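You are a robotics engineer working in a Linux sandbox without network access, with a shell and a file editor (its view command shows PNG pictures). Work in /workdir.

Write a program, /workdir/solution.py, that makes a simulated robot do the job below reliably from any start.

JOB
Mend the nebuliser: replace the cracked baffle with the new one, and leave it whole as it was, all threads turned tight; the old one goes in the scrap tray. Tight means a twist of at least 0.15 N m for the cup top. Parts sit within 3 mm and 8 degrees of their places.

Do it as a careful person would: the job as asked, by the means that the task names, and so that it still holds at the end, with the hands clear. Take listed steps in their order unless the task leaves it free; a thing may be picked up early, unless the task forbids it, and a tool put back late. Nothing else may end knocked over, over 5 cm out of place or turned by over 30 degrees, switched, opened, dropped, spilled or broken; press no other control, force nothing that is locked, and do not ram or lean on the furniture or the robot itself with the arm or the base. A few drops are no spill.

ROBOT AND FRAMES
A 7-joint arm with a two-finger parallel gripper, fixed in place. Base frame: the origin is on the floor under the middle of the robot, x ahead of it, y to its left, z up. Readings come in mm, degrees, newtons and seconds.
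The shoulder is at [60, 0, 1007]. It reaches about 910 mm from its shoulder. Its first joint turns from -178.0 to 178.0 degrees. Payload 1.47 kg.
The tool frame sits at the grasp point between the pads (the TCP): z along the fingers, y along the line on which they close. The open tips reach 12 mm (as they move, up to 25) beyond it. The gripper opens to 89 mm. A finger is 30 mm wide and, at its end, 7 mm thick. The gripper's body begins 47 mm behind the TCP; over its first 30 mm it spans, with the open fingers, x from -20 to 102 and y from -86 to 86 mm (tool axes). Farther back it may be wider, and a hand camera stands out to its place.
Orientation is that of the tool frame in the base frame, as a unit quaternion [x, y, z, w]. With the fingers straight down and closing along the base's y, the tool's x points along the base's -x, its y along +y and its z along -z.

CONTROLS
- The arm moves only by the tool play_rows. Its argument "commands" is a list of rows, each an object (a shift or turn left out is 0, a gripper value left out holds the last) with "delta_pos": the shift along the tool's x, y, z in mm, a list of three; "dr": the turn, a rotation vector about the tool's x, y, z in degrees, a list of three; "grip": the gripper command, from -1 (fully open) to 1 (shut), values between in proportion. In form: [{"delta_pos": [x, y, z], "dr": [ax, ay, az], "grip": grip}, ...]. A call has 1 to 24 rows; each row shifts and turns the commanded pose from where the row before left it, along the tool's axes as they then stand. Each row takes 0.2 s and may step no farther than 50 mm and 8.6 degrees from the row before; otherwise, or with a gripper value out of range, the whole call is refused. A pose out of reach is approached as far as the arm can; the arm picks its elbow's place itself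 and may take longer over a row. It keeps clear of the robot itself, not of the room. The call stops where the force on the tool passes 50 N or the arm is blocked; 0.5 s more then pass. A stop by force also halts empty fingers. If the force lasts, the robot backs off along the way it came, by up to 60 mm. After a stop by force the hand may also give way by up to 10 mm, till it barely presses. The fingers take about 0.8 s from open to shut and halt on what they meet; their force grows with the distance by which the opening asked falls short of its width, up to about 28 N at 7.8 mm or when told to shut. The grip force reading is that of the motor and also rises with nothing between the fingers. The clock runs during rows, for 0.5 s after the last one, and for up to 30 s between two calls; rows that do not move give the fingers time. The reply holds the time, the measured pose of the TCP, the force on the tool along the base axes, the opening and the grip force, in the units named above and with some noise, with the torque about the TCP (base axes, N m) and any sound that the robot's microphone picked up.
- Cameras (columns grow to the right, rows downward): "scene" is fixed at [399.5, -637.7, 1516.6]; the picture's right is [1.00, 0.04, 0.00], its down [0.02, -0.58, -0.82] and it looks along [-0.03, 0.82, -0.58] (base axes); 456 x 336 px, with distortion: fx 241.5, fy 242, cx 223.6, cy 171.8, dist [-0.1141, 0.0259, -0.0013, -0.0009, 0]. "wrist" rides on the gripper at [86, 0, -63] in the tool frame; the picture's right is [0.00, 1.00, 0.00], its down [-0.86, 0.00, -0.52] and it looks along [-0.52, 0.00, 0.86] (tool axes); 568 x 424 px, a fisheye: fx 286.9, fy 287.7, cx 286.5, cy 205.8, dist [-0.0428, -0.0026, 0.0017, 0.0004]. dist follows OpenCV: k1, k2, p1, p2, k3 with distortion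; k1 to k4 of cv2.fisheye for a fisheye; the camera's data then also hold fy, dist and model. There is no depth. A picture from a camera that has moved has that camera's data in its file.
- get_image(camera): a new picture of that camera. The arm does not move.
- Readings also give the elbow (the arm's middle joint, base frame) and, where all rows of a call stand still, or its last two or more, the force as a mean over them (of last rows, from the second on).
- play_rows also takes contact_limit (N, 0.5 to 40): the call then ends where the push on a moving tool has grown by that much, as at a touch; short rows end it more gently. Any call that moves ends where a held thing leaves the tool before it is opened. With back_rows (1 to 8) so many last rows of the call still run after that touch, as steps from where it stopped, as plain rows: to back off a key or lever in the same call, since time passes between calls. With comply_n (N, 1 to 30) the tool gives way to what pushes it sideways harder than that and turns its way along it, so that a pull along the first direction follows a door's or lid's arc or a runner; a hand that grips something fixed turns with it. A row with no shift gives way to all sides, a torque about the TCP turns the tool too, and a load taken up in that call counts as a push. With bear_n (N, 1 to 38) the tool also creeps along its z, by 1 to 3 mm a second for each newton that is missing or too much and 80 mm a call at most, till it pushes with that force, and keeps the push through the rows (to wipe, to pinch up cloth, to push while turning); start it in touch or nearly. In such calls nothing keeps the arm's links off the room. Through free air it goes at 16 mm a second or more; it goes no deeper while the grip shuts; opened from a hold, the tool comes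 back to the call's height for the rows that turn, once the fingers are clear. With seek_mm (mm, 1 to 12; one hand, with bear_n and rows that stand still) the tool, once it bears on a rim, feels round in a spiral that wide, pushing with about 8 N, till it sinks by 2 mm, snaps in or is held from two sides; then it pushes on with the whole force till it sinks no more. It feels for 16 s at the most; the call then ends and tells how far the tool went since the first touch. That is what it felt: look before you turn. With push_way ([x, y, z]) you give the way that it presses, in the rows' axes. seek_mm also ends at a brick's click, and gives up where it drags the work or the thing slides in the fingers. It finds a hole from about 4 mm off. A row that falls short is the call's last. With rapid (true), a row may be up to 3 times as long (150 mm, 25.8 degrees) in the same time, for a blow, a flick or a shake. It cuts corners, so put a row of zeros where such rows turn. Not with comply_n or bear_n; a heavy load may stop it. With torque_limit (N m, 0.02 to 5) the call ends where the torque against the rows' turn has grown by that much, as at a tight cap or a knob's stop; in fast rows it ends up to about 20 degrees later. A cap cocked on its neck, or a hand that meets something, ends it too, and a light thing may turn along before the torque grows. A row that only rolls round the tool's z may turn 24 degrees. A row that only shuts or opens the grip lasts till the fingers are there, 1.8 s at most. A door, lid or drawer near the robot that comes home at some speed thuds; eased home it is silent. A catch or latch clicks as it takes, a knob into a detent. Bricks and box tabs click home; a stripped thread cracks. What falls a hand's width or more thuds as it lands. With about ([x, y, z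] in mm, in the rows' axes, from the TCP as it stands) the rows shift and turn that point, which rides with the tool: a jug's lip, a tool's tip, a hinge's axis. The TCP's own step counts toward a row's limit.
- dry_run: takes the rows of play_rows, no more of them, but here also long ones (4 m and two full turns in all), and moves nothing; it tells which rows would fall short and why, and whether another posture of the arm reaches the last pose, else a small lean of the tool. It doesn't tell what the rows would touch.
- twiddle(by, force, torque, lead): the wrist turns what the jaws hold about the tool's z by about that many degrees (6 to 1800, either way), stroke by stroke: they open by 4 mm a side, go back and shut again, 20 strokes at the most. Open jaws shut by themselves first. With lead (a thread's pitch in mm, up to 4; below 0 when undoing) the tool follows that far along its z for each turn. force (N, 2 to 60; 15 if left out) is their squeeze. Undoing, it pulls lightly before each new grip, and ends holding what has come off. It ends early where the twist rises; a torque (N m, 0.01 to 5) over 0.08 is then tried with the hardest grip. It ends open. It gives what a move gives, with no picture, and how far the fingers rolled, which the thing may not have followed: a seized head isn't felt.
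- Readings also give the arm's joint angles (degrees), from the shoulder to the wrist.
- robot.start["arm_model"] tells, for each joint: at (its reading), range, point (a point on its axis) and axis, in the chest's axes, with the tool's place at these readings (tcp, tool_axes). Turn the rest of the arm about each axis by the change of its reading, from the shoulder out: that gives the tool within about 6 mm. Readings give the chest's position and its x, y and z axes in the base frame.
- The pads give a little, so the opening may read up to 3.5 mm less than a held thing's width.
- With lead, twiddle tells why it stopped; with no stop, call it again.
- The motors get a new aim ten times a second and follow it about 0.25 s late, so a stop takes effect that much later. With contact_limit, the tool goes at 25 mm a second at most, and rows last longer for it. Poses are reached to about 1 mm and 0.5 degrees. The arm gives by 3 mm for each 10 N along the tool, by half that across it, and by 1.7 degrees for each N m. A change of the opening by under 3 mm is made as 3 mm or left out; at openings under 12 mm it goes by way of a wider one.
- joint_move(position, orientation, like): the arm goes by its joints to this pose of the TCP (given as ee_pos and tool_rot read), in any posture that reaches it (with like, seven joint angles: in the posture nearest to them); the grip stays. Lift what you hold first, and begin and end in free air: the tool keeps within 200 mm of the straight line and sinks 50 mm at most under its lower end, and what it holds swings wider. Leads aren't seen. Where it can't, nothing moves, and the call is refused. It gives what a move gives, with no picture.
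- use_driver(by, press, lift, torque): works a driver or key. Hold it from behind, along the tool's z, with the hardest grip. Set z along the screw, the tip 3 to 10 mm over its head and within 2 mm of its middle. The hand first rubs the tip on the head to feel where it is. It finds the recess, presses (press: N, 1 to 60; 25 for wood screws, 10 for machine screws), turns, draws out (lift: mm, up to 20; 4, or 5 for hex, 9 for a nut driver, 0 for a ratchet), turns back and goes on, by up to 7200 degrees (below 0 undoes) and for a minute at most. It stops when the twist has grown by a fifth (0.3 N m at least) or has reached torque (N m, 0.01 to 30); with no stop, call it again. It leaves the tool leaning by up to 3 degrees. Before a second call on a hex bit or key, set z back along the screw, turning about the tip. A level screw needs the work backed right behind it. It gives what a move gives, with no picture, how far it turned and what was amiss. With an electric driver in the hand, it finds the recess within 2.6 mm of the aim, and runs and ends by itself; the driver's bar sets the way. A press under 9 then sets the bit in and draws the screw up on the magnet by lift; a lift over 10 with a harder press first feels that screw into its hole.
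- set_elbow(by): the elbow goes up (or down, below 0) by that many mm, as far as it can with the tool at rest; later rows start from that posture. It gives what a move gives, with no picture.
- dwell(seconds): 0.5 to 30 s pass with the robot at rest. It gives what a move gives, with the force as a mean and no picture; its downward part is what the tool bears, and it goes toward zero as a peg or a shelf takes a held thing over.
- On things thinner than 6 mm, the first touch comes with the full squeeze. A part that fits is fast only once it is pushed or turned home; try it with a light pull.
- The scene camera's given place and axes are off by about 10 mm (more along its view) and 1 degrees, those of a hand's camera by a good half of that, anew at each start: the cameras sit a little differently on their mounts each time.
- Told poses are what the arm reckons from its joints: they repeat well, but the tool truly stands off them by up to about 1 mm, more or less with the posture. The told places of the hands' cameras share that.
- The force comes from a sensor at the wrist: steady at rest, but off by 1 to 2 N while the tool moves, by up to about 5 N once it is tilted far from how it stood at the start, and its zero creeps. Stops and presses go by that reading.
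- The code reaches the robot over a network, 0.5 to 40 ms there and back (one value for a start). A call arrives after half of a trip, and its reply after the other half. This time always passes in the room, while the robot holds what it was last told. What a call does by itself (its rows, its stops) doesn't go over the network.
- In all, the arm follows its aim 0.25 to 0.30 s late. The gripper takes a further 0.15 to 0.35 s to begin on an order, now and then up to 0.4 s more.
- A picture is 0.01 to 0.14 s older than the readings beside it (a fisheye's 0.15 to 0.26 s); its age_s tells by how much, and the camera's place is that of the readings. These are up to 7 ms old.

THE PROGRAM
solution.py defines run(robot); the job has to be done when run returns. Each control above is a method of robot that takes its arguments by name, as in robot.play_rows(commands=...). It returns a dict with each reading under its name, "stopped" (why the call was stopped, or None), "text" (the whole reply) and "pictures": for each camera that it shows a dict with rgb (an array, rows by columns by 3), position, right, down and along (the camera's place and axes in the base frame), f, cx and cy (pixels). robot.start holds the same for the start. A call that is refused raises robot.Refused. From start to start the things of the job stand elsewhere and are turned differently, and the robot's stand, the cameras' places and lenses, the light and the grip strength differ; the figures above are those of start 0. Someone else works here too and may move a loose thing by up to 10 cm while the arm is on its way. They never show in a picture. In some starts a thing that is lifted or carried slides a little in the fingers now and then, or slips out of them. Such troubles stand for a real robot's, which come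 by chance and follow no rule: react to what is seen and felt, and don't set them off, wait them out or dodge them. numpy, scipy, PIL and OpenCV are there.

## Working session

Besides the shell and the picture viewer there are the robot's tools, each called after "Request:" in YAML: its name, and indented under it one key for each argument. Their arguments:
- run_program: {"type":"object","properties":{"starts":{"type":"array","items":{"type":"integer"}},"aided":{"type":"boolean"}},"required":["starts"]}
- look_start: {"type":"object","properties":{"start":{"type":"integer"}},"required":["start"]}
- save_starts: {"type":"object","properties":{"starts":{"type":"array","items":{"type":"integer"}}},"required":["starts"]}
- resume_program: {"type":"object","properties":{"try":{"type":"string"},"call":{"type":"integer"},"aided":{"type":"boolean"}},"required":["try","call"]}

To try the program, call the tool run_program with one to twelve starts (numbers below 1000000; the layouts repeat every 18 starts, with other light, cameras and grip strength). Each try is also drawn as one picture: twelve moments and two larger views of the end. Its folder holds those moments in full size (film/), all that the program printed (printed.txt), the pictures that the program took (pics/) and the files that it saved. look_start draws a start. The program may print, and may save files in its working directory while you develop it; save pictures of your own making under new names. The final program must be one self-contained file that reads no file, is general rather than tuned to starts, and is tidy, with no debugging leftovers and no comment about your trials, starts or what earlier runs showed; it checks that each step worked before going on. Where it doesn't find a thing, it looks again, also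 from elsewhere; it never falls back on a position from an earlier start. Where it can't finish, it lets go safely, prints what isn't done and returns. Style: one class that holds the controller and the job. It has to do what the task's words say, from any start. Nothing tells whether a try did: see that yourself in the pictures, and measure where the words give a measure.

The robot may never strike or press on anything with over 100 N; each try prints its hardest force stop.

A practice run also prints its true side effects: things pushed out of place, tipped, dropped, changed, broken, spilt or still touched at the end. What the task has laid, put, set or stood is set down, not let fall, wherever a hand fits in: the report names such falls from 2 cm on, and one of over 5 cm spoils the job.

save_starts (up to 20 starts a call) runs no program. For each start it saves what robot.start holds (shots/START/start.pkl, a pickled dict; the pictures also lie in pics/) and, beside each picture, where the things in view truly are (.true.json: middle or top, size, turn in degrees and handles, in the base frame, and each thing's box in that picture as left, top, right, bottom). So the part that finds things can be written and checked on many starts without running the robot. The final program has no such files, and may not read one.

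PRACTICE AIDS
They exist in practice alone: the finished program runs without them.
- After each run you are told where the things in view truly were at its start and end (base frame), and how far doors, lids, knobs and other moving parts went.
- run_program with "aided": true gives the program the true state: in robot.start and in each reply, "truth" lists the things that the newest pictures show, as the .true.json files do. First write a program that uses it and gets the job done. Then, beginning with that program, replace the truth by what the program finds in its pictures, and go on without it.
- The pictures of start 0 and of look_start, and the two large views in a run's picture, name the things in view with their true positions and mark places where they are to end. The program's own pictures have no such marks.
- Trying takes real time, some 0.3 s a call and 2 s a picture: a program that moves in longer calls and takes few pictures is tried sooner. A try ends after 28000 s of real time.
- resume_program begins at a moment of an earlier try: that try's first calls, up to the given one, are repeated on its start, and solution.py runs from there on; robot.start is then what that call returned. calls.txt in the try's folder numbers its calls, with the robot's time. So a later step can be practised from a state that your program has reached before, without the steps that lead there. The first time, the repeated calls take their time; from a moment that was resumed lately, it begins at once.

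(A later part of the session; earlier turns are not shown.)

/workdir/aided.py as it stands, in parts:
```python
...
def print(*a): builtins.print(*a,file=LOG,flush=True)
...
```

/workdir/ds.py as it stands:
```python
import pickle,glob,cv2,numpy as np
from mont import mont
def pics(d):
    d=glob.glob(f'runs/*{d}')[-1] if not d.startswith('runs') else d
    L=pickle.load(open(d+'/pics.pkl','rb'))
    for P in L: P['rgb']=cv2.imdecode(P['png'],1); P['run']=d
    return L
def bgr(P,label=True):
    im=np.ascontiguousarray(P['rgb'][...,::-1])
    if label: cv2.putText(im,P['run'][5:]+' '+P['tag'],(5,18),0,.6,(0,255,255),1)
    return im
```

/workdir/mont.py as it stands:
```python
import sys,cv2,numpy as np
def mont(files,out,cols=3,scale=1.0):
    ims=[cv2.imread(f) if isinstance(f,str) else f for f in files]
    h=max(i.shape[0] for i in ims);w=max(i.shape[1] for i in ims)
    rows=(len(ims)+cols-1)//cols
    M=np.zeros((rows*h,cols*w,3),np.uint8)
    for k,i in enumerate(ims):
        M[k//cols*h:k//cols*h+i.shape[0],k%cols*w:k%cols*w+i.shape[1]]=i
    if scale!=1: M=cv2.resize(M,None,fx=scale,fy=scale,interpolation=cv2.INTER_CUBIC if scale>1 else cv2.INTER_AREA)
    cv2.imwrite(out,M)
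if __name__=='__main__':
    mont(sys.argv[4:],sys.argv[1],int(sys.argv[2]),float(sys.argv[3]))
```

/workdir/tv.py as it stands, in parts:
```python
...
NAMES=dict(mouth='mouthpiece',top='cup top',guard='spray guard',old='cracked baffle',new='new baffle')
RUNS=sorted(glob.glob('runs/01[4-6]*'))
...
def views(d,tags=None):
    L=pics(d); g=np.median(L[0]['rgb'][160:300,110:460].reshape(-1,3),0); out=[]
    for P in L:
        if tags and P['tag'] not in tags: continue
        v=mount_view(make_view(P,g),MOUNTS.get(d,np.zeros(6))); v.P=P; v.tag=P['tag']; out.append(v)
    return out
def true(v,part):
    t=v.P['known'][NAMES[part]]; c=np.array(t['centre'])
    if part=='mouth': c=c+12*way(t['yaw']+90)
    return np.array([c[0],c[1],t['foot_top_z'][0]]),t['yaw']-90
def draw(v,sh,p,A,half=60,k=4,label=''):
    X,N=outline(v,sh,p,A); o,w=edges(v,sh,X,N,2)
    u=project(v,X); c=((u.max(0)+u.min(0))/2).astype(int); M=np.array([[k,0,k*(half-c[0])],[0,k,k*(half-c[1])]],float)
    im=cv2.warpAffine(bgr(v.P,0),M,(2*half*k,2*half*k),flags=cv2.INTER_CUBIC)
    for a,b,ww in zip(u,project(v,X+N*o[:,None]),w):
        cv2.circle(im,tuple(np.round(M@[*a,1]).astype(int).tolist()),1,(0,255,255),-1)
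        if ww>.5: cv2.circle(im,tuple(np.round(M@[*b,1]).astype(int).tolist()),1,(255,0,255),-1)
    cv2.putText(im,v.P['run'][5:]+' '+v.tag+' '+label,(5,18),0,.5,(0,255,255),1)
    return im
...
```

View /workdir/pics/m.png

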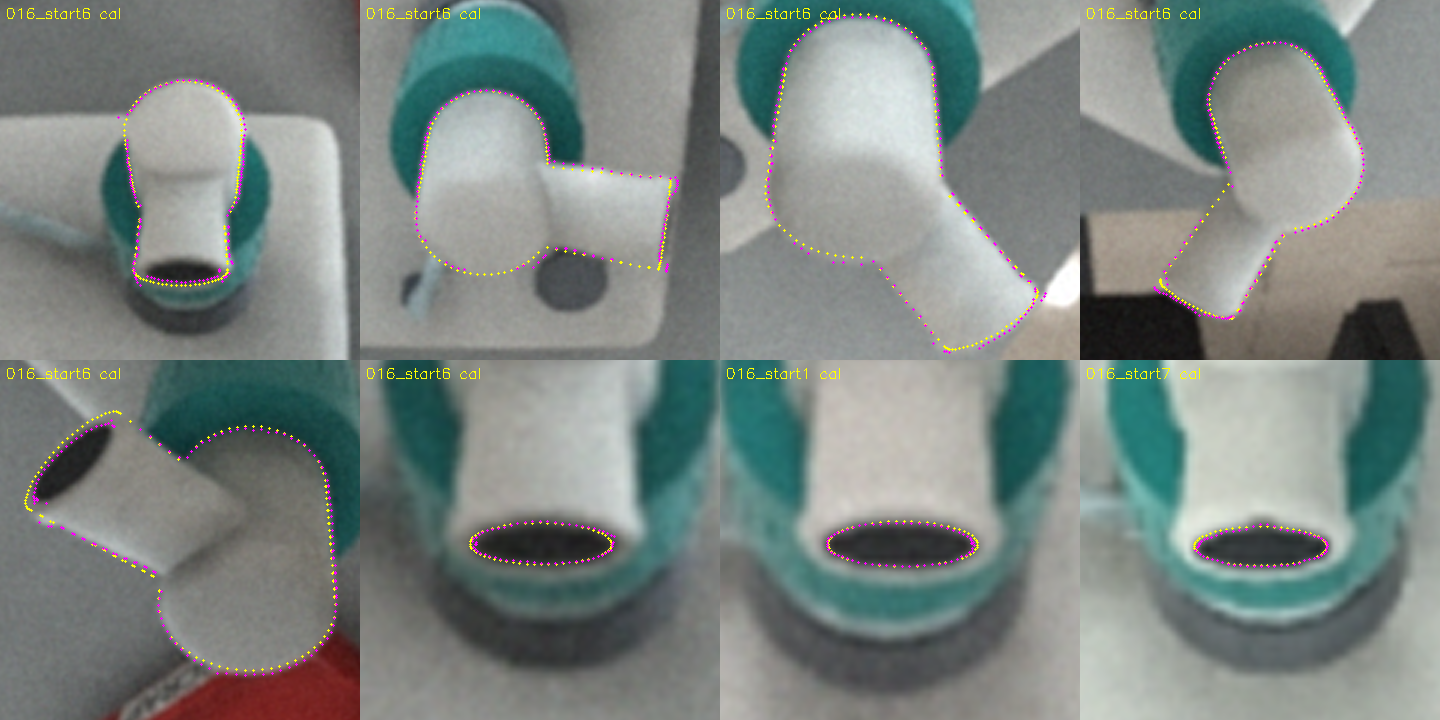

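```bash
cd /workdir && cat > vis.py <<'E'
"""Mends the nebuliser: takes it apart, scraps the cracked baffle and builds it up again with the new one.

Things are found in the hand camera's pictures, first by colour and then by fitting their outlines.
Lengths are in mm, angles in degrees. A part's frame stands in the middle of its foot, z along its axis.
"""
from types import SimpleNamespace as Record

import cv2
import numpy as np
from scipy import ndimage
from scipy.spatial import ConvexHull
from scipy.spatial.transform import Rotation

UP = np.array([0.0, 0.0, 1.0])
FLAT = np.array([1.0, 1.0, 0.0])


# Geometry

def turn(vector):
    return Rotation.from_rotvec(vector, degrees=True).as_matrix()


def way(heading):
    return turn(UP * heading)[:, 0]


def bearing(vector):
    return np.degrees(np.arctan2(vector[1], vector[0]))


def wrap(angle):
    return (angle + 180) % 360 - 180


def length(vectors):
    return np.linalg.norm(vectors, axis=-1)


def unit(vectors):
    return vectors / length(vectors)[..., None]


def hand(heading, lean=0):
    """Tool axes: fingers down, the camera's side towards heading, the tips swung that way by lean."""
    return turn(UP * heading) @ turn([0, -lean, 0]) @ np.diag([1.0, -1.0, -1.0])


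def grid(middle, half, cell):
    """A level square of points round middle."""
    ticks = np.arange(-half, half + cell / 2, cell)
    return middle + np.stack(np.meshgrid(ticks, ticks, [0.0], indexing='ij'), -1)[:, :, 0]


def turned(*profile):
    """Points on a convex solid of revolution, given as (radius, height) pairs."""
    rings = [profile[-1]]
    for low, high in zip(profile, profile[1:]):
        rings.extend(np.linspace(low, high, int(np.ceil((high[1] - low[1]) / 2)), endpoint=False))
    angles = np.radians(np.arange(0, 360, 6))
    return np.array([(r * np.cos(a), r * np.sin(a), z) for r, z in rings for a in angles])


# The things of the job

def shape(colour, *pieces, covers=(), **facts):
    """A thing made of convex pieces; covers are pieces of other things that hide some of it."""
    return Record(colour=colour, pieces=list(pieces), covers=list(covers), **facts)


# hue, its tolerance, saturation
COLOURS = dict(teal=(179, 22, 0.75), orange=(17, 13, 0.66), yellow=(43, 17, 0.55), blue=(221, 24, 0.52),
               red=(0, 12, 0.75))
BAFFLE = turned((7.3, 3), (7.3, 40)), turned((11.8, 0), (11.8, 3))
SPOUT = turned((8.6, 8), (10, 37)) * [0.57, 1, 1] @ turn([0, 74.6, 0]).T + 24.2 * UP
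MOUTHPIECE = shape('white', turned((13.5, 0), (13.5, 32), (9.5, 33.4)), SPOUT, name='mouthpiece', seat=139, hold=29, width=27)
CUP_TOP = shape('teal', turned((22.4, 0), (22.4, 34)), turned((9.5, 34), (9.5, 46)), name='cup top', seat=105, hold=28, width=45)
GUARD = shape('orange', turned((11.4, 0), (11.4, 37)), name='spray guard', seat=95, hold=47, width=23)
OLD_BAFFLE = shape('yellow', *BAFFLE, name='cracked baffle', seat=92, hold=50, width=15)
NEW_BAFFLE = shape('blue', *BAFFLE, name='new baffle', seat=92, hold=50, width=15)
CAPPED_TOP = shape('teal', CUP_TOP.pieces[0], covers=[piece + 34 * UP for piece in MOUTHPIECE.pieces])
SPOUT_HOLE = shape('dark', turned((7.5, 0)) * [0.52, 1, 1] @ turn([0, 75, 0]).T + [36.1, 0, 34.1])
CUP_BORE = shape('dark', turned((15.2, 114)))
BUTTON = shape('dark', turned((13.2, 70)) + [27, -89, 0])


# Pictures

def make_view(picture, grey, mount):
    """A hand camera's picture with colours relative to the bench's grey."""
    view = Record(rgb=cv2.GaussianBlur((picture['rgb'] / grey).astype(np.float32), (0, 0), 0.7), tints={},
                  told_eye=np.array(picture['position'], float),
                  told_axes=np.column_stack([picture['right'], picture['down'], picture['along']]),
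                  focal=np.array([picture['f'], picture['fy']]), centre=np.array([picture['cx'], picture['cy']]),
                  lens=np.poly1d([*picture['dist'][::-1], 1]))
    return remount(view, mount)


def remount(view, mount):
    """Corrects the camera's told place by mount: a shift and a turn in the camera's own axes."""
    view.eye = view.told_eye + view.told_axes @ mount[:3]
    view.axes = view.told_axes @ turn(mount[3:])
    return view


def project(view, points):
    ray = (points - view.eye) @ view.axes
    aside = length(ray[..., :2]) + 1e-9
    angle = np.minimum(np.arctan2(aside, ray[..., 2]), 1.5)
    return view.centre + view.focal * ray[..., :2] * (angle * view.lens(angle ** 2) / aside)[..., None]


def sample(view, image, points):
    """What image shows at a table of points (rows by columns by 3) of the base frame."""
    return cv2.remap(image, project(view, points).astype(np.float32), None, cv2.INTER_LINEAR)


def tint(view, colour):
    """How strongly each pixel has this colour, about 0 to 1."""
    if colour not in view.tints:
        hue, tolerance, saturation = COLOURS[colour]
        r, g, b = cv2.split(view.rgb)
        x, y = r - (g + b) / 2, (g - b) * 0.866
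        off = wrap(np.degrees(np.arctan2(y, x)) - hue) / tolerance
        view.tints[colour] = np.hypot(x, y) * 1.5 / (view.rgb.max(2) + 0.5) / saturation * np.clip(1 - off ** 4, 0, 1)
    return view.tints[colour]


def outline(view, thing, place, axes):
    """The points of a thing that lie on its outline in this view, and their outward normals."""
    clouds = [place + piece @ axes.T for piece in thing.pieces + thing.covers]
    ahead = unit(clouds[0].mean(0) - view.eye)
    side = unit(np.cross(view.axes[:, 1], ahead))
    frame = np.column_stack([side, np.cross(ahead, side), ahead])
    rays = [(cloud - view.eye) @ frame for cloud in clouds]
    hulls = [ConvexHull(ray[:, :2] / ray[:, 2:]).equations for ray in rays]
    points, normals = [], []
    for i in range(len(thing.pieces)):
        gaps = rays[i] @ hulls[i].T
        keep = gaps.max(1) > -0.025
        for hull in hulls[:i] + hulls[i + 1:]:
            keep[keep] = (rays[i][keep] @ hull.T).max(1) > 0.8
        points.append(clouds[i][keep])
        normals.append(unit(hulls[i][gaps[keep].argmax(1)]) @ frame.T)
    return np.concatenate(points), np.concatenate(normals)


def contrast(view, colour, inner, outer):
    """How much pairs of points look like the inside and the outside of an edge; over 1 is a clear one."""
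    inside, outside = sample(view, view.rgb, inner), sample(view, view.rgb, outer)
    if colour in COLOURS:
        drop = sample(view, tint(view, colour), inner) - sample(view, tint(view, colour), outer)
        return np.sqrt(np.maximum(drop, 0) * length(outside - inside)) / 0.1
    step = (outside - inside) / (inside + outside + 0.5)
    return step.mean(-1) / 0.04 if colour == 'dark' else length(step) / 0.03


def search(views, thing, poses, half):
    """Of the poses, each shifted level by up to half, the one whose outline shows best."""
    shifts = grid(np.zeros(3), half, 1.5).reshape(-1, 1, 3)
    found = []
    for place, axes in poses:
        score = 0
        for view in views:
            points, normals = (values[::2] for values in outline(view, thing, place, axes))
            edge = contrast(view, thing.colour, points - normals + shifts, points + normals + shifts)
            score = score + (edge / (abs(edge) + 2)).mean(1)
        found.append((score.max(), place + shifts[score.argmax(), 0], axes))
    return max(found, key=lambda item: item[0])[1:]


def edges(view, colour, points, normals, reach):
    """How far along each normal the picture's edge lies, and how clear it is (0 to 1)."""
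    steps = np.arange(-reach, reach + 0.1, 0.2)
    half = max(0.5, 1.1 * length(points[0] - view.eye) / view.focal[0])
    inner, outer = (points[:, None] + normals[:, None] * (steps + side)[:, None] for side in (-half, half))
    edge = contrast(view, colour, inner, outer)
    best = (edge * (1 - 0.4 * (steps / reach) ** 2)).argmax(1)
    peak = edge[np.arange(len(best)), best]
    crest = np.maximum(edge - 0.7 * peak[:, None], 1e-9) * (abs(steps - steps[best, None]) < 2 * half)
    return crest @ steps / crest.sum(1), np.clip(peak - 0.5, 0, 1)


def fit(views, thing, place, axes, slack, reach=3, mount=None):
    """Moves a thing's outline onto the edges in the views.

    slack tells how far it may be off along and about its own axes. Given a mount, the camera's is
    fitted too. The result's match is the share of the outline that was found.
    """
    spread = np.r_[slack, np.zeros(6) if mount is None else (5, 5, 8, 0.6, 0.6, 0.6)] + 1e-4
    total = np.zeros(12)
    for span in (reach, max(2, reach / 2), 2, 1.5, 2):
        rows, found = [], []
        for view in views:
            points, normals = outline(view, thing, place, axes)
            rows.append(np.hstack([normals @ axes, np.radians(np.cross(points - place, normals)) @ axes,
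                                   -normals @ view.axes, np.radians(np.cross(normals, points - view.eye)) @ view.axes]))
            found.append(edges(view, thing.colour, points, normals, span))
        rows, (offsets, weights) = np.vstack(rows), np.hstack(found)
        step = np.zeros(12)
        for share in (1, 0.5, 0.3, 0.2, 0.2):
            trust = weights / (1 + ((offsets - rows @ step) / (share * span)) ** 2)
            step = np.linalg.solve(rows.T * trust @ rows + np.diag(spread ** -2.0),
                                   rows.T @ (trust * offsets) - total / spread ** 2)
        total += step
        place, axes = place + axes @ step[:3], axes @ turn(step[3:6])
        if mount is not None:
            mount = mount + step[6:]
            views = [remount(view, mount) for view in views]
    return Record(place=place, axes=axes, mount=mount, match=np.mean(weights * (abs(offsets - rows @ step) < 0.8)))


def plain(view, points):
    """Where a grid of points lies on the bare, evenly grey bench."""
    rgb = cv2.GaussianBlur(sample(view, view.rgb, points), (0, 0), 0.7)
    light = rgb.mean(-1)
    rough = cv2.morphologyEx(rgb, cv2.MORPH_GRADIENT, np.ones((3, 3))).max(-1) > 0.07 * light
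    even = ~rough & (np.ptp(rgb, axis=-1) < 0.1 * light) & (light > 0.45) & (light < 1.4)
    labels, count = ndimage.label(ndimage.binary_opening(even, iterations=3))
    return (labels > 0) & (np.bincount(labels.ravel())[labels] > 2500)
E
cat > t5.py <<'E'
from tv import *
import collections,time
SH=dict(mouth=MOUTHPIECE,top=CUP_TOP,guard=GUARD,old=OLD_BAFFLE,new=NEW_BAFFLE)
R=collections.defaultdict(list); out=[]
for d in RUNS:
    for v in views(d):
        P=v.P; w=v.tag.split()
        if w[0] in('spot','aim','lifted') and P['held']:
            part=SH[w[1]]; t=P['known'][NAMES[w[1]]]; p,y=true(v,w[1]); Rt=P['R']
            if P['width']<5: continue
            p0=P['ee']+Rt@[0,0,part.hold]; A0=Rt@np.diag([-1.,1,-1])
            p1,A1=search([v],part,[(p0-dz*UP,A0@turn(UP*a)) for dz in range(-2,13,2) for a in ((-8,0,8) if w[1]=='mouth' else (0,))],0)
            f=fit([v],part,p1,A1,[.3,1,5,0.1,1.5,10 if w[1]=='mouth' else 0])
            f=fit([v],part,f.place,f.axes,[.2,1,5,0.1,1.,10 if w[1]=='mouth' else 0]) if 0 else f
            e=np.r_[(f.place-p)@Rt,wrap(bearing(f.axes[:,0])-y) if w[1]=='mouth' else 0,np.degrees(np.arcsin(f.axes[:,2]@Rt[:,0])),t['tilt'],f.match,(f.place-p0)@Rt]
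            R['hand '+w[1]].append(e)
            if abs(e[:3]).max()>1.8 or abs(e[3])>3 or f.match<.5: print(d,v.tag,e); out.append(draw(v,part,f.place,f.axes,half=90,k=2))
        if v.tag in('laid mouth','look mouth','around mouth') and true(v,'mouth')[0][2]<750:
            p,y=true(v,'mouth'); t0=time.time()
            f=fit([v],MOUTHPIECE,*search([v],MOUTHPIECE,[(p+[3,4,0],turn(UP*a)) for a in range(0,360,8)],9),[20,20,0,0,0,20])
            e=np.r_[((f.place-p)@P['R'])[:2],wrap(bearing(f.axes[:,0])-y),f.match,time.time()-t0]; R[v.tag].append(e)
            if abs(e[:2]).max()>1.8 or abs(e[2])>3 or f.match<.5: print(d,v.tag,e); out.append(draw(v,MOUTHPIECE,f.place,f.axes,half=90,k=2))
for k,v in R.items(): print(k,len(v),'\n  ',np.mean(v,0),'\n  ',np.std(v,0),'\n  ',np.min(v,0))
mont(out[:20],'pics/m.png',5)
E
sed -i 's/edges(v,sh,X,N,2)/edges(v,sh.colour,X,N,2)/; s/v=mount_view(make_view(P,g),MOUNTS.get(d,np.zeros(6)))/v=make_view(P,g,MOUNTS.get(d,np.zeros(6)))/' tv.py; time python t5.py
```

```text
runs/014_start2 lifted mouth [ 0.65  2.39 -1.44 -3.49  0.72  0.    0.67  0.04  2.31 -0.34]
runs/014_start2 aim mouth [-0.25  2.66 -0.08 -3.55  0.96  0.    0.68  0.02  2.02  0.32]
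runs/015_start10 spot mouth [ 0.45 -1.8  -1.14  2.77 -1.33  0.    0.75 -0.16 -1.92 -0.93]
runs/015_start16 spot mouth [-2.49  1.1  -0.84 -4.1   0.41  3.    0.76  0.02  1.53 -0.64]
runs/015_start16 around mouth [ -1.6   -1.   179.8    0.68   0.12]
runs/015_start16 lifted mouth [ 0.85  1.04 -1.15  7.14 -0.28  0.    0.56  0.19  1.24 -1.15]
runs/015_start16 aim mouth [ 0.1   0.87  0.12 -3.82  0.41  1.    0.69  0.05  1.14  0.32]
runs/015_start3 lifted mouth [ 1.57  2.1  -1.82 -2.71 -0.44  5.    0.68  0.01  1.37  2.27]
runs/015_start3 spot mouth [ 0.94 -0.22 -2.43 -0.23 -3.37  4.    0.72 -0.18 -0.16  1.87]
runs/015_start3 around mouth [  -0.33    0.23 -167.29    0.71    0.12]
runs/015_start3 aim mouth [ 0.92  1.71  0.06 -3.61  0.33  1.    0.67  0.01  1.14 -0.14]
runs/015_start9 lifted mouth [ 1.18  1.14 -0.68 -3.3  -0.37  0.    0.69 -0.    1.55 -0.58]
runs/015_start9 spot guard [ 0.05 -0.1  -1.86  0.   -0.02  0.    0.95 -0.11  0.17 -1.26]
runs/015_start9 around mouth [ -3.1   -0.87 178.47   0.63   0.12]
runs/016_start0 lifted mouth [ 0.25 -0.24 -1.86  0.9  -0.63  4.    0.69  0.03 -0.44  1.24]
runs/016_start0 lifted top [ 1.88 -0.8  -1.87  0.   -1.09  0.    0.77 -0.35  0.23  5.2 ]
runs/016_start0 aim top [ 1.6   0.47 -2.21  0.   -1.26  1.    0.8  -0.32  0.58  4.79]
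runs/016_start1 spot mouth [-1.   -1.08  0.3   3.03 -0.67  0.    0.72 -0.04 -1.2  -0.4 ]
runs/016_start11 lifted mouth [-0.73  2.6   0.21 -3.37  0.78  0.    0.67  0.01  1.59  0.61]
runs/016_start11 spot mouth [-1.05  3.63  0.83 -3.52  0.03  0.    0.7   0.    1.58  0.62]
runs/016_start11 lifted new [-0.27  1.85  0.33  0.    1.12  0.    0.94 -0.14 -0.07  0.32]
runs/016_start11 look mouth [ 0.65  1.8  -0.53  0.95  0.12]
runs/016_start11 aim mouth [ 0.6   1.94  0.01 -3.33  0.32  1.    0.63  0.03  1.57 -0.09]
runs/016_start12 look mouth [12.87 -1.96 28.31  0.26  0.11]
runs/016_start13 laid mouth [   0.28    0.06 -174.01    0.75    0.11]
runs/016_start13 look mouth [  -0.3     0.35 -173.      0.75    0.11]
runs/016_start14 lifted mouth [-0.39  1.87  0.08 -4.63 -0.14  0.    0.76 -0.1   1.96 -0.52]
runs/016_start14 laid mouth [  0.16   0.55 176.63   0.64   0.11]
runs/016_start14 around mouth [ -0.77   1.12 179.11   0.72   0.11]
runs/016_start14 aim mouth [ 0.25  3.02 -1.02 -6.15 -1.23  0.    0.71 -0.2   2.18 -0.73]
runs/016_start15 lifted mouth [-0.29  2.68 -0.4  -4.02 -0.77  0.    0.73 -0.09  2.13 -0.3 ]
runs/016_start15 lifted guard [-0.01  1.67 -1.94  0.   -0.06  0.    0.86 -0.21  0.38 -2.14]
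runs/016_start15 spot guard [ 0.1   1.05 -2.17  0.    0.11  0.    0.86 -0.25  0.27 -2.07]
runs/016_start15 around mouth [ -2.84   0.5  175.65   0.73   0.11]
runs/016_start15 aim mouth [ 0.01  3.27 -1.51 -4.14 -1.33  0.    0.72 -0.09  2.27 -0.81]
runs/016_start4 spot mouth [-0.77 -0.12 -0.65 -4.92  1.02  2.    0.56  0.1   0.43 -1.14]
runs/016_start4 lifted guard [ 0.24  0.3  -1.89  0.   -0.29  0.    0.97  0.08  0.18 -2.29]
runs/016_start4 aim top [ 0.33  0.42 -1.91  0.   -0.11  0.    0.85  0.21  0.02  6.49]
runs/016_start5 laid mouth [   0.59    0.76 -174.75    0.75    0.11]
runs/016_start6 spot top [-0.11  0.38 -2.03  0.   -1.27  0.    0.97 -0.15  0.15 -0.63]
runs/016_start6 lifted guard [ 0.6  -0.41 -2.88  0.   -0.45  0.    0.92 -0.03  0.36 -2.48]
runs/016_start6 aim guard [ 0.47  0.46 -2.37  0.   -0.54  0.    0.92  0.02  0.38 -1.77]
runs/016_start6 lifted top [ 0.46  0.19 -1.89  0.   -1.    0.    0.9  -0.03  0.22 -1.68]
runs/016_start6 around mouth [ -4.91   1.04 178.     0.72   0.1 ]
runs/016_start6 lifted mouth [-0.39  1.98 -1.34 -3.72 -0.3   0.    0.66 -0.04  1.65 -1.34]
runs/016_start7 around mouth [ -2.34  -0.27 179.52   0.83   0.11]
runs/016_start8 spot top [ 1.82 -0.1  -1.44  0.   -1.86  0.    0.81 -0.31  0.16 -1.35]
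hand mouth 56 
   [-0.07  0.66 -0.52 -1.13 -0.33  0.73  0.71 -0.01  0.49 -0.1 ] 
   [0.76 1.24 0.74 2.41 0.93 1.22 0.07 0.09 1.02 0.79] 
   [-2.49 -1.8  -2.43 -6.15 -3.37  0.    0.56 -0.2  -1.92 -1.34]
laid mouth 17 
   [  0.46   0.11 -10.23   0.88   0.11] 
   [ 0.54  0.55 72.86  0.09  0.01] 
   [  -0.35   -0.56 -174.75    0.64    0.11]
hand top 62 
   [-0.04  0.13 -1.01  0.   -0.48  0.23  0.92  0.02  0.12 -0.02] 
   [0.73 0.55 0.49 0.   0.65 0.42 0.05 0.19 0.31 1.61] 
   [-1.51 -1.08 -2.21  0.   -1.98  0.    0.77 -0.44 -0.87 -1.88]
hand guard 64 
   [ 0.06  0.23 -0.82  0.   -0.25  0.03  0.89 -0.02  0.14 -0.83] 
   [0.44 0.56 0.67 0.   0.24 0.17 0.04 0.1  0.26 0.77] 
   [-0.98 -1.   -2.88  0.   -0.7   0.    0.77 -0.25 -0.45 -2.48]
hand old 34 
   [ 0.16  0.14  0.02  0.    0.51  0.09  0.92 -0.11  0.1   0.04] 
   [0.45 0.46 0.67 0.   0.49 0.28 0.06 0.09 0.23 0.87] 
   [-0.56 -0.87 -1.18  0.   -0.17  0.    0.68 -0.22 -0.37 -1.32]
hand new 32 
   [-0.11  0.11  0.06  0.    0.55  0.06  0.95 -0.16  0.06  0.18] 
   [0.5  0.59 0.62 0.   0.32 0.24 0.04 0.07 0.24 0.8 ] 
   [-1.3  -1.08 -1.13  0.   -0.34  0.    0.83 -0.25 -0.4  -1.25]
look mouth 12 
   [  1.23  -0.06 -12.28   0.85   0.11] 
   [ 3.54  0.83 49.09  0.19  0.01] 
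   [  -0.67   -1.96 -173.      0.26    0.1 ]
around mouth 11 
   [-1.34  0.2  81.87  0.78  0.11] 
   [  1.68   0.77 114.93   0.1    0.01] 
   [  -4.91   -1.   -167.29    0.63    0.1 ]
real	0m18.634s
user	0m18.622s
sys	0m0.255s
```

View /workdir/pics/m.png

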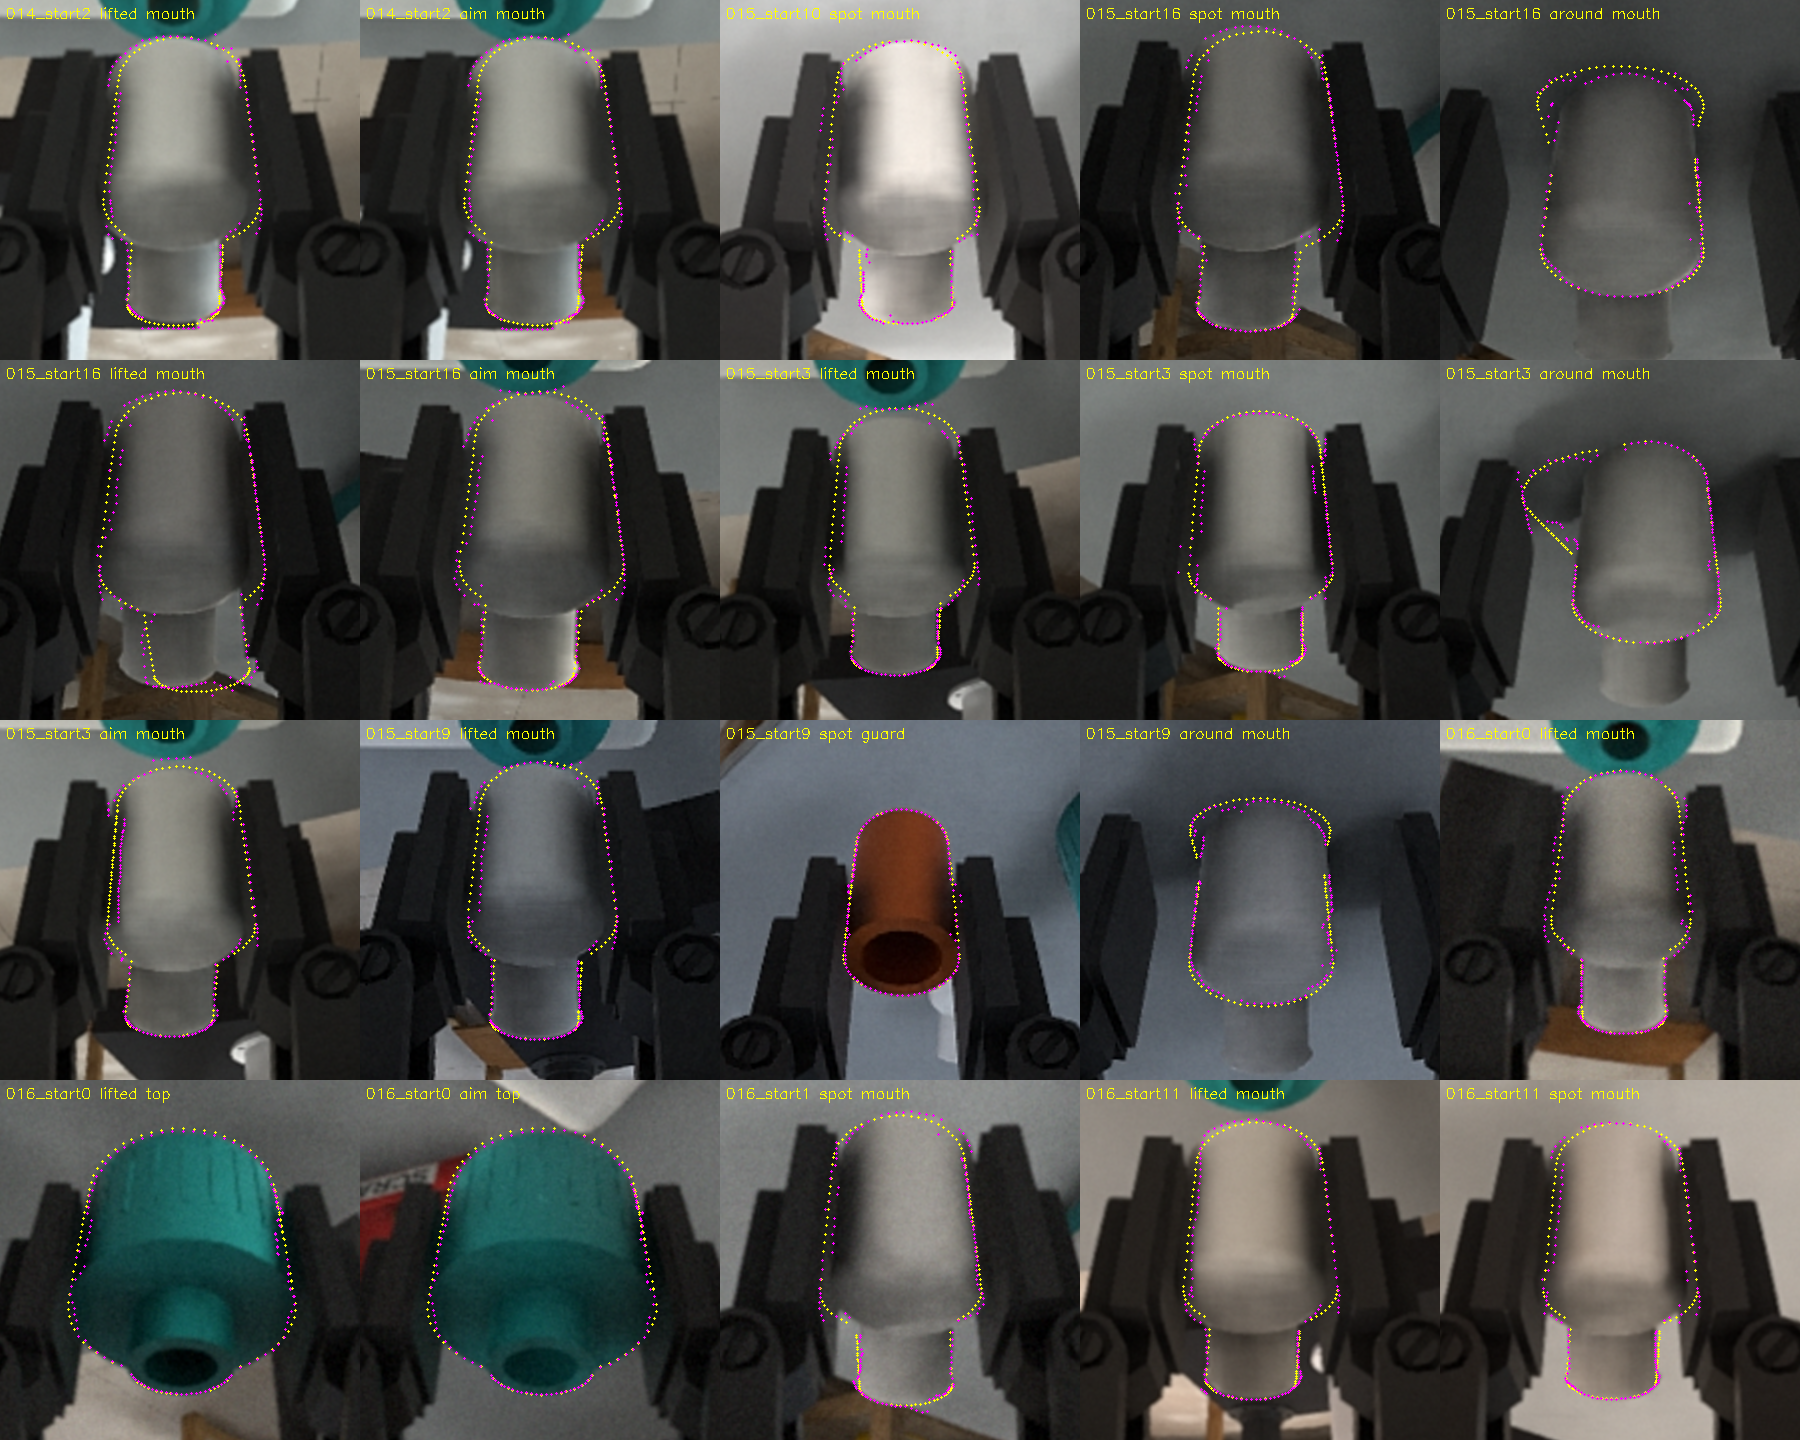

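```bash
cd /workdir && grep -v "stops so far" runs/016_start12/log.txt | tail -12 | cut -c1-260; ls runs/016_start12 runs/016_start12/pics | head; cat >> vis.py <<'E'


def common(views, colour, points):
    """Where all the views show this colour at a grid of points."""
    return np.all([sample(view, tint(view, colour), points) > 0.3 for view in views], 0)


def densest(views, colour, points, size):
    """The middle of the square of this size that is fullest of the colour, and how full it is."""
    cells = round(size / length(points[1, 0] - points[0, 0]))
    share = ndimage.gaussian_filter(ndimage.uniform_filter(common(views, colour, points) * 1.0, cells), cells / 5)
    return Record(place=points.reshape(-1, 3)[share.argmax()], share=share.max())


def between_pads(part):
    """A held part: its outline can't be made out next to the dark pads."""
    pad = np.array([(x, part.width / 2 + y, part.hold + z) for x in (-15, 15) for y in (-1.5, 9) for z in (-25, 25)])
    return shape(part.colour, *part.pieces, covers=[pad, pad * [1, -1, 1]])
E
sed -i 's/p1,A1=search(\[v\],part,/part0=part;part=between_pads(part);p1,A1=search([v],part,/; s/\[.3,1,5,0.1,1.5,10/[.2,.1,5,0,1.2,10/' t5.py; python t5.py | grep -v "around\|laid\|look" | head -50
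cat > t6.py <<'E'
from tv import *
out=[]
for d in RUNS:
    v=views(d,['survey'])[0]; G=grid(np.array([550,0,740.]),650,3)[90:-70]
    m=plain(v,G); room=ndimage.distance_transform_edt(m)*3
    im=np.clip(sample(v,v.rgb,G)[...,::-1]*120,0,255).astype(np.uint8)
    im[m,1]+=30; im[room>70,2]+=60
    k=v.P['known']; b=k['new baffle']['centre']; t=k['scrap tray']['centre']; print(d,np.hypot(b[0]-60,b[1]).round(),np.hypot(t[0]-60,t[1]).round(),end='; ')
    out.append(im[::-1,::-1])
mont(out,'pics/m.png',4)
E
python t6.py
```

```text
  in hand near guard guard [-0.1  0.1 28.4] 0 -102 22.4
try 0 834.5 [-0.2 -0.1  0.8]
  in hand lifted top top [-0.1  0.6  4.1] 0 -55 44.7
  in hand aim top top [ 0.2 -0.6  4. ] 0 -55 44.7
  in hand near top top [-0.5 -0.2  4.6] 0 -55 44.7
try 0 850.1 [ 0.  -0.1  0.6]
screw [ 4.808e+02 -3.000e-01  8.755e+02] [-0.6  0.5  3.6] [0.01, 0.02, 0.04]
screw [480.9  -0.  872.3] [-0.2 -1.   0.6] [0.07, -0.01, 0.02]
screw [ 4.807e+02 -5.000e-01  8.718e+02] [-0.1  0.2  0.4] [0.03, -0.01, -0.01]
[-0.01, 0.02, 0.03, 0.05, 0.08, 0.15, 0.17, 0.18, 0.2, 0.21, 0.22, 0.22, 0.25, 0.24, 0.26, 0.25, 0.27, 0.26, 0.27, 0.28, 0.26, 0.27, 0.26, 0.28, 0.26, 0.48]
MOVED 314.9 mouthpiece [453.0, 422.0, 759.0] [519.0, 449.0, 753.0] 115.0 92
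STOP mouth lies {'name': 'mouthpiece', 'centre': [519.0, 449.0, 753.0], 'size': [27.0, 51.0, 39.0], 'yaw': 115.0, 'tilt': 92, 'foot_top_z': [739.0, 768.0]}
runs/016_start12:
calls.txt
film.png
log.txt
pics.pkl
printed.txt
solution.py
runs/015_start16 spot mouth [-2.44 -0.44 -0.41 -1.4   1.27  3.    0.91  0.06 -0.   -0.21]
runs/015_start3 spot mouth [ 1.06 -0.06 -2.09 -0.52 -2.07  4.    0.78 -0.06  0.01  2.21]
runs/015_start9 spot guard [ 0.13 -0.25 -2.03  0.    0.16  0.    1.   -0.03  0.02 -1.43]
runs/015_start9 lifted top [ 0.59 -0.19 -2.08  0.   -0.43  0.    0.98 -0.05  0.03 -1.48]
runs/016_start0 lifted top [ 2.12 -0.98 -2.25  0.   -0.19  0.    0.81 -0.11  0.05  4.82]
runs/016_start0 aim top [ 1.86 -0.08 -2.74  0.   -0.08  1.    0.77 -0.06  0.03  4.26]
runs/016_start11 spot mouth [-1.04  2.05  0.9  -0.22  0.07  0.    0.92  0.01  0.    0.7 ]
runs/016_start11 lifted new [-0.18  1.9   0.33  0.    0.56  0.    1.   -0.05 -0.02  0.32]
runs/016_start14 aim guard [ 0.65  0.32 -1.88  0.    0.07  0.    1.   -0.02  0.01 -1.67]
runs/016_start15 lifted guard [ 0.14  1.31 -2.32  0.    0.22  0.    0.96 -0.06  0.02 -2.53]
runs/016_start15 spot guard [ 0.27  0.78 -2.57  0.    0.39  0.    1.   -0.08  0.   -2.47]
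runs/016_start15 lifted old [ 0.75  0.58 -1.94  0.    0.46  0.    0.76 -0.04  0.02 -1.44]
runs/016_start15 spot old [ 0.19  0.32 -1.08  0.    0.59  1.    0.48 -0.06  0.01 -1.38]
runs/016_start4 lifted guard [ 0.21  0.1  -1.86  0.   -0.23  0.    1.    0.04 -0.01 -2.26]
runs/016_start4 spot old [ 0.84 -0.49 -2.15  0.    0.62  0.    0.88 -0.05  0.01 -2.06]
runs/016_start4 aim top [ 0.19  0.39 -1.81  0.   -0.22  0.    0.84  0.07 -0.    6.59]
runs/016_start6 spot top [-0.01  0.25 -2.23  0.   -0.64  0.    1.   -0.05  0.02 -0.83]
runs/016_start6 lifted guard [ 0.62 -0.73 -3.02  0.   -0.11  0.    1.   -0.    0.03 -2.62]
runs/016_start6 spot guard [ 1.09  0.04 -2.02  0.    0.18  0.    1.   -0.07  0.03 -2.01]
runs/016_start6 aim guard [ 0.47  0.13 -2.49  0.   -0.18  0.    1.    0.02  0.04 -1.9 ]
runs/016_start6 lifted top [ 0.48 -0.   -1.99  0.   -0.48  0.    0.97 -0.01  0.04 -1.78]
runs/016_start8 spot top [ 2.06 -0.23 -1.84  0.   -0.48  0.    0.91 -0.07  0.04 -1.74]
hand mouth 56 
   [-0.07  0.17 -0.47 -0.3  -0.2   0.73  0.86 -0.01  0.   -0.05] 
   [0.76 0.49 0.75 0.78 0.8  1.22 0.09 0.04 0.01 0.8 ] 
   [-2.44 -0.8  -2.09 -2.69 -2.07  0.    0.57 -0.08 -0.02 -1.39]
   [  0.46   0.11 -10.23   0.88   0.12] 
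   [ 0.54  0.55 72.86  0.09  0.  ] 
   [  -0.35   -0.56 -174.75    0.64    0.11]
hand top 62 
   [-0.04  0.03 -1.08  0.   -0.17  0.23  0.96  0.01  0.01 -0.09] 
   [0.82 0.47 0.58 0.   0.23 0.42 0.06 0.05 0.02 1.63] 
   [-1.72 -1.03 -2.74  0.   -0.68  0.    0.75 -0.11 -0.05 -1.93]
hand guard 64 
   [ 0.08  0.1  -0.91  0.   -0.06  0.03  1.    0.    0.01 -0.92] 
   [0.44 0.52 0.71 0.   0.18 0.17 0.01 0.03 0.03 0.78] 
   [-0.95 -0.79 -3.02  0.   -0.36  0.    0.96 -0.08 -0.05 -2.62]
hand old 34 
   [ 0.24  0.05 -0.24  0.    0.36  0.09  0.96 -0.04  0.01 -0.21] 
   [0.47 0.39 0.91 0.   0.33 0.28 0.1  0.03 0.02 1.1 ] 
   [-0.56 -0.75 -2.15  0.   -0.38  0.    0.48 -0.08 -0.04 -2.06]
hand new 32 
   [-0.01  0.06 -0.26  0.    0.54  0.06  0.98 -0.05  0.   -0.14] 
   [0.51 0.57 0.74 0.   0.27 0.24 0.04 0.03 0.02 0.96] 
   [-1.27 -0.95 -1.55  0.   -0.3   0.    0.85 -0.08 -0.04 -1.75]
   [  1.23  -0.06 -12.28   0.85   0.12] 
   [ 3.54  0.83 49.09  0.19  0.  ] 
   [  -0.67   -1.96 -173.      0.26    0.12]
   [-1.34  0.2  81.87  0.78  0.12] 
   [  1.68   0.77 114.93   0.1    0.  ] ls: cannot access 'runs/016_start12/pics': No such file or directory
Traceback (most recent call last):
  File "/workdir/t6.py", line 8, in <module>
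    k=v.P['known']; b=k['new baffle']['centre']; t=k['scrap tray']['centre']; print(d,np.hypot(b[0]-60,b[1]).round(),np.hypot(t[0]-60,t[1]).round(),end='; ')
                                                   ~^^^^^^^^^^^^^^
KeyError: 'scrap tray'
```

View /workdir/pics/m.png

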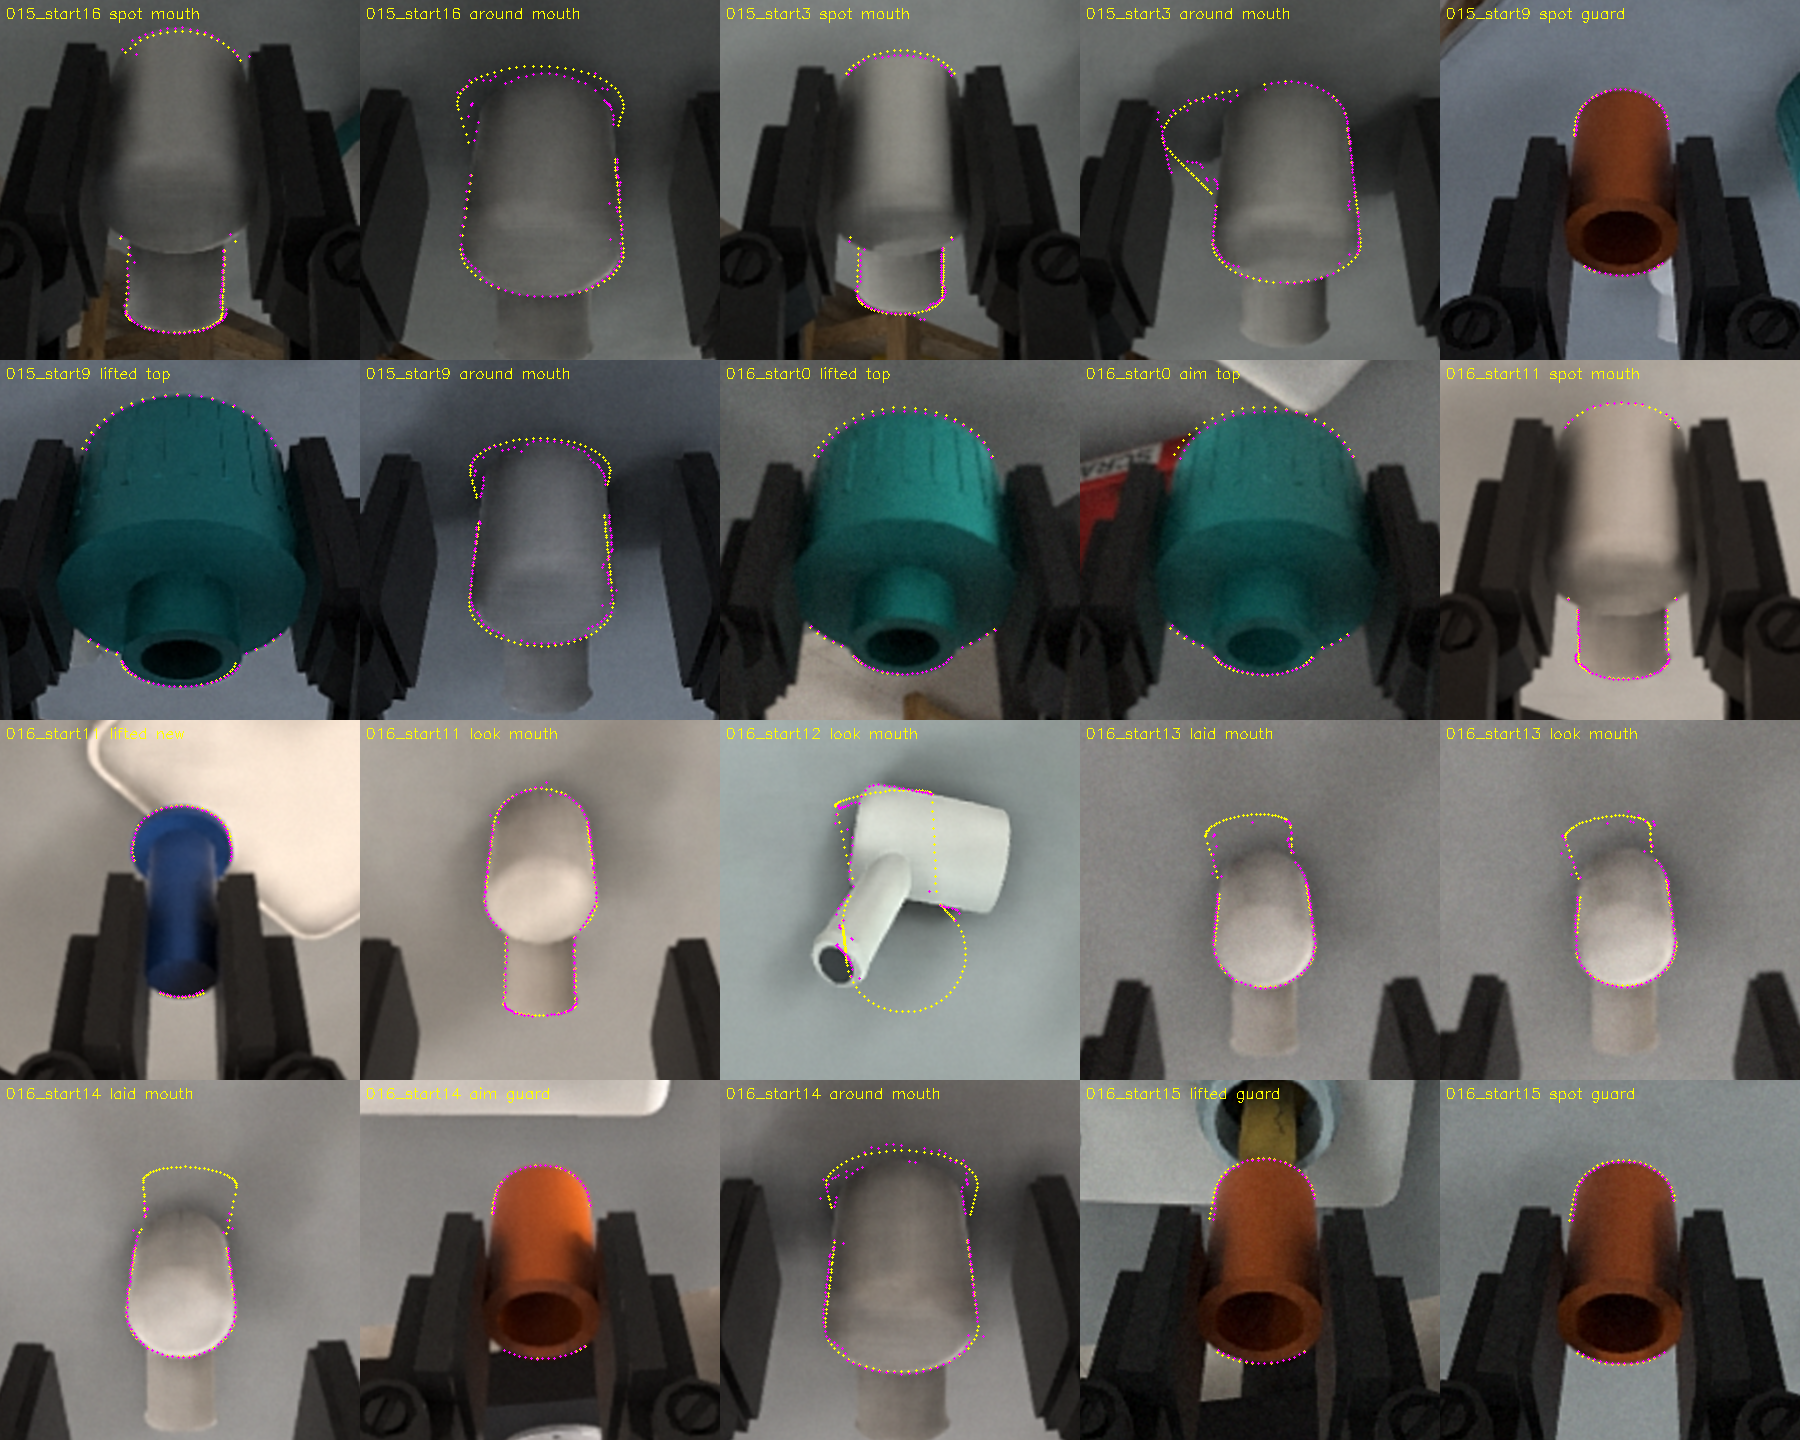

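```bash
cd /workdir && python - <<'E'
from ds import *
L=pics('016_start12')
for i,P in enumerate(L[36:],36):
    t=[x for x in P['truth'] if x['name']=='mouthpiece']
    print(i,P['tag'],P['time'],P['ee'],[(x['centre'],x['yaw'],x['tilt']) for x in t])
mont([bgr(P) for P in L[-8:-2]],'pics/m2.png',3,.8)
E
grep -n "heard" runs/016_start12/log.txt | cut -c1-150; sed -i "s/t=k\['scrap tray'\]\['centre'\]/t=k['scrap tray inside']['top']/" t6.py; python t6.py
```

```text
36 fitted new 199.4 [ 4.796e+02 -2.000e-01  9.369e+02] [([453.0, 422.0, 759.0], -47.0, 0)]
37 look guard 205.4 [491.4 499.8 842.7] [([453.0, 422.0, 759.0], -47.0, 0)]
38 around guard 210.0 [491.4 499.8 787.1] [([453.0, 422.0, 759.0], -47.0, 0)]
39 lifted guard 212.8 [491.1 500.8 827. ] [([453.0, 422.0, 759.0], -47.0, 0)]
40 aim guard 217.7 [445.1  -1.3 955.1] [([453.0, 422.0, 759.0], -47.0, 0)]
41 near guard 219.7 [481.    0.  925.4] [([453.0, 422.0, 759.0], -47.0, 0)]
42 fitted guard 229.4 [ 4.807e+02 -3.000e-01  9.368e+02] [([453.0, 422.0, 759.0], -47.0, 0)]
43 look top 235.3 [532.2 430.4 823.6] [([453.0, 422.0, 759.0], -47.0, 0)]
44 around top 238.4 [531.  429.7 767. ] [([453.0, 422.0, 759.0], -47.0, 0)]
45 lifted top 241.8 [530.7 430.5 808.1] [([453.0, 422.0, 759.0], -47.0, 0)]
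46 aim top 252.3 [510.5 -17.6 934. ] [([453.0, 422.0, 759.0], -47.0, 0)]
47 near top 254.1 [ 4.807e+02 -6.000e-01  9.066e+02] [([453.0, 422.0, 759.0], -47.0, 0)]
48 fitted top 307.6 [ 4.805e+02 -2.000e-01  9.320e+02] [([453.0, 422.0, 759.0], -47.0, 0)]
49 look mouth 314.9 [462.9 430.1 825.6] [([519.0, 449.0, 753.0], 115.0, 92)]
50 after 320.6 [ 402.4  430.  1000.5] [([518.0, 448.0, 752.0], -168.0, 92)]
5:  # 28 39.9 [4.803e+02 4.000e-01 9.171e+02] 26.8 ['heard: pop']
runs/014_start2 440.0 591.0; runs/015_start10 526.0 610.0; runs/015_start16 633.0 702.0; runs/015_start3 693.0 683.0; runs/015_start9 579.0 506.0; runs/016_start0 647.0 719.0; runs/016_start1 640.0 603.0; runs/016_start11 512.0 551.0; runs/016_start12 542.0 503.0; runs/016_start13 591.0 531.0; runs/016_start14 474.0 541.0; runs/016_start15 519.0 585.0; runs/016_start4 565.0 550.0; runs/016_start5 622.0 630.0; runs/016_start6 512.0 534.0; runs/016_start7 518.0 598.0; runs/016_start8 572.0 624.0; 
```

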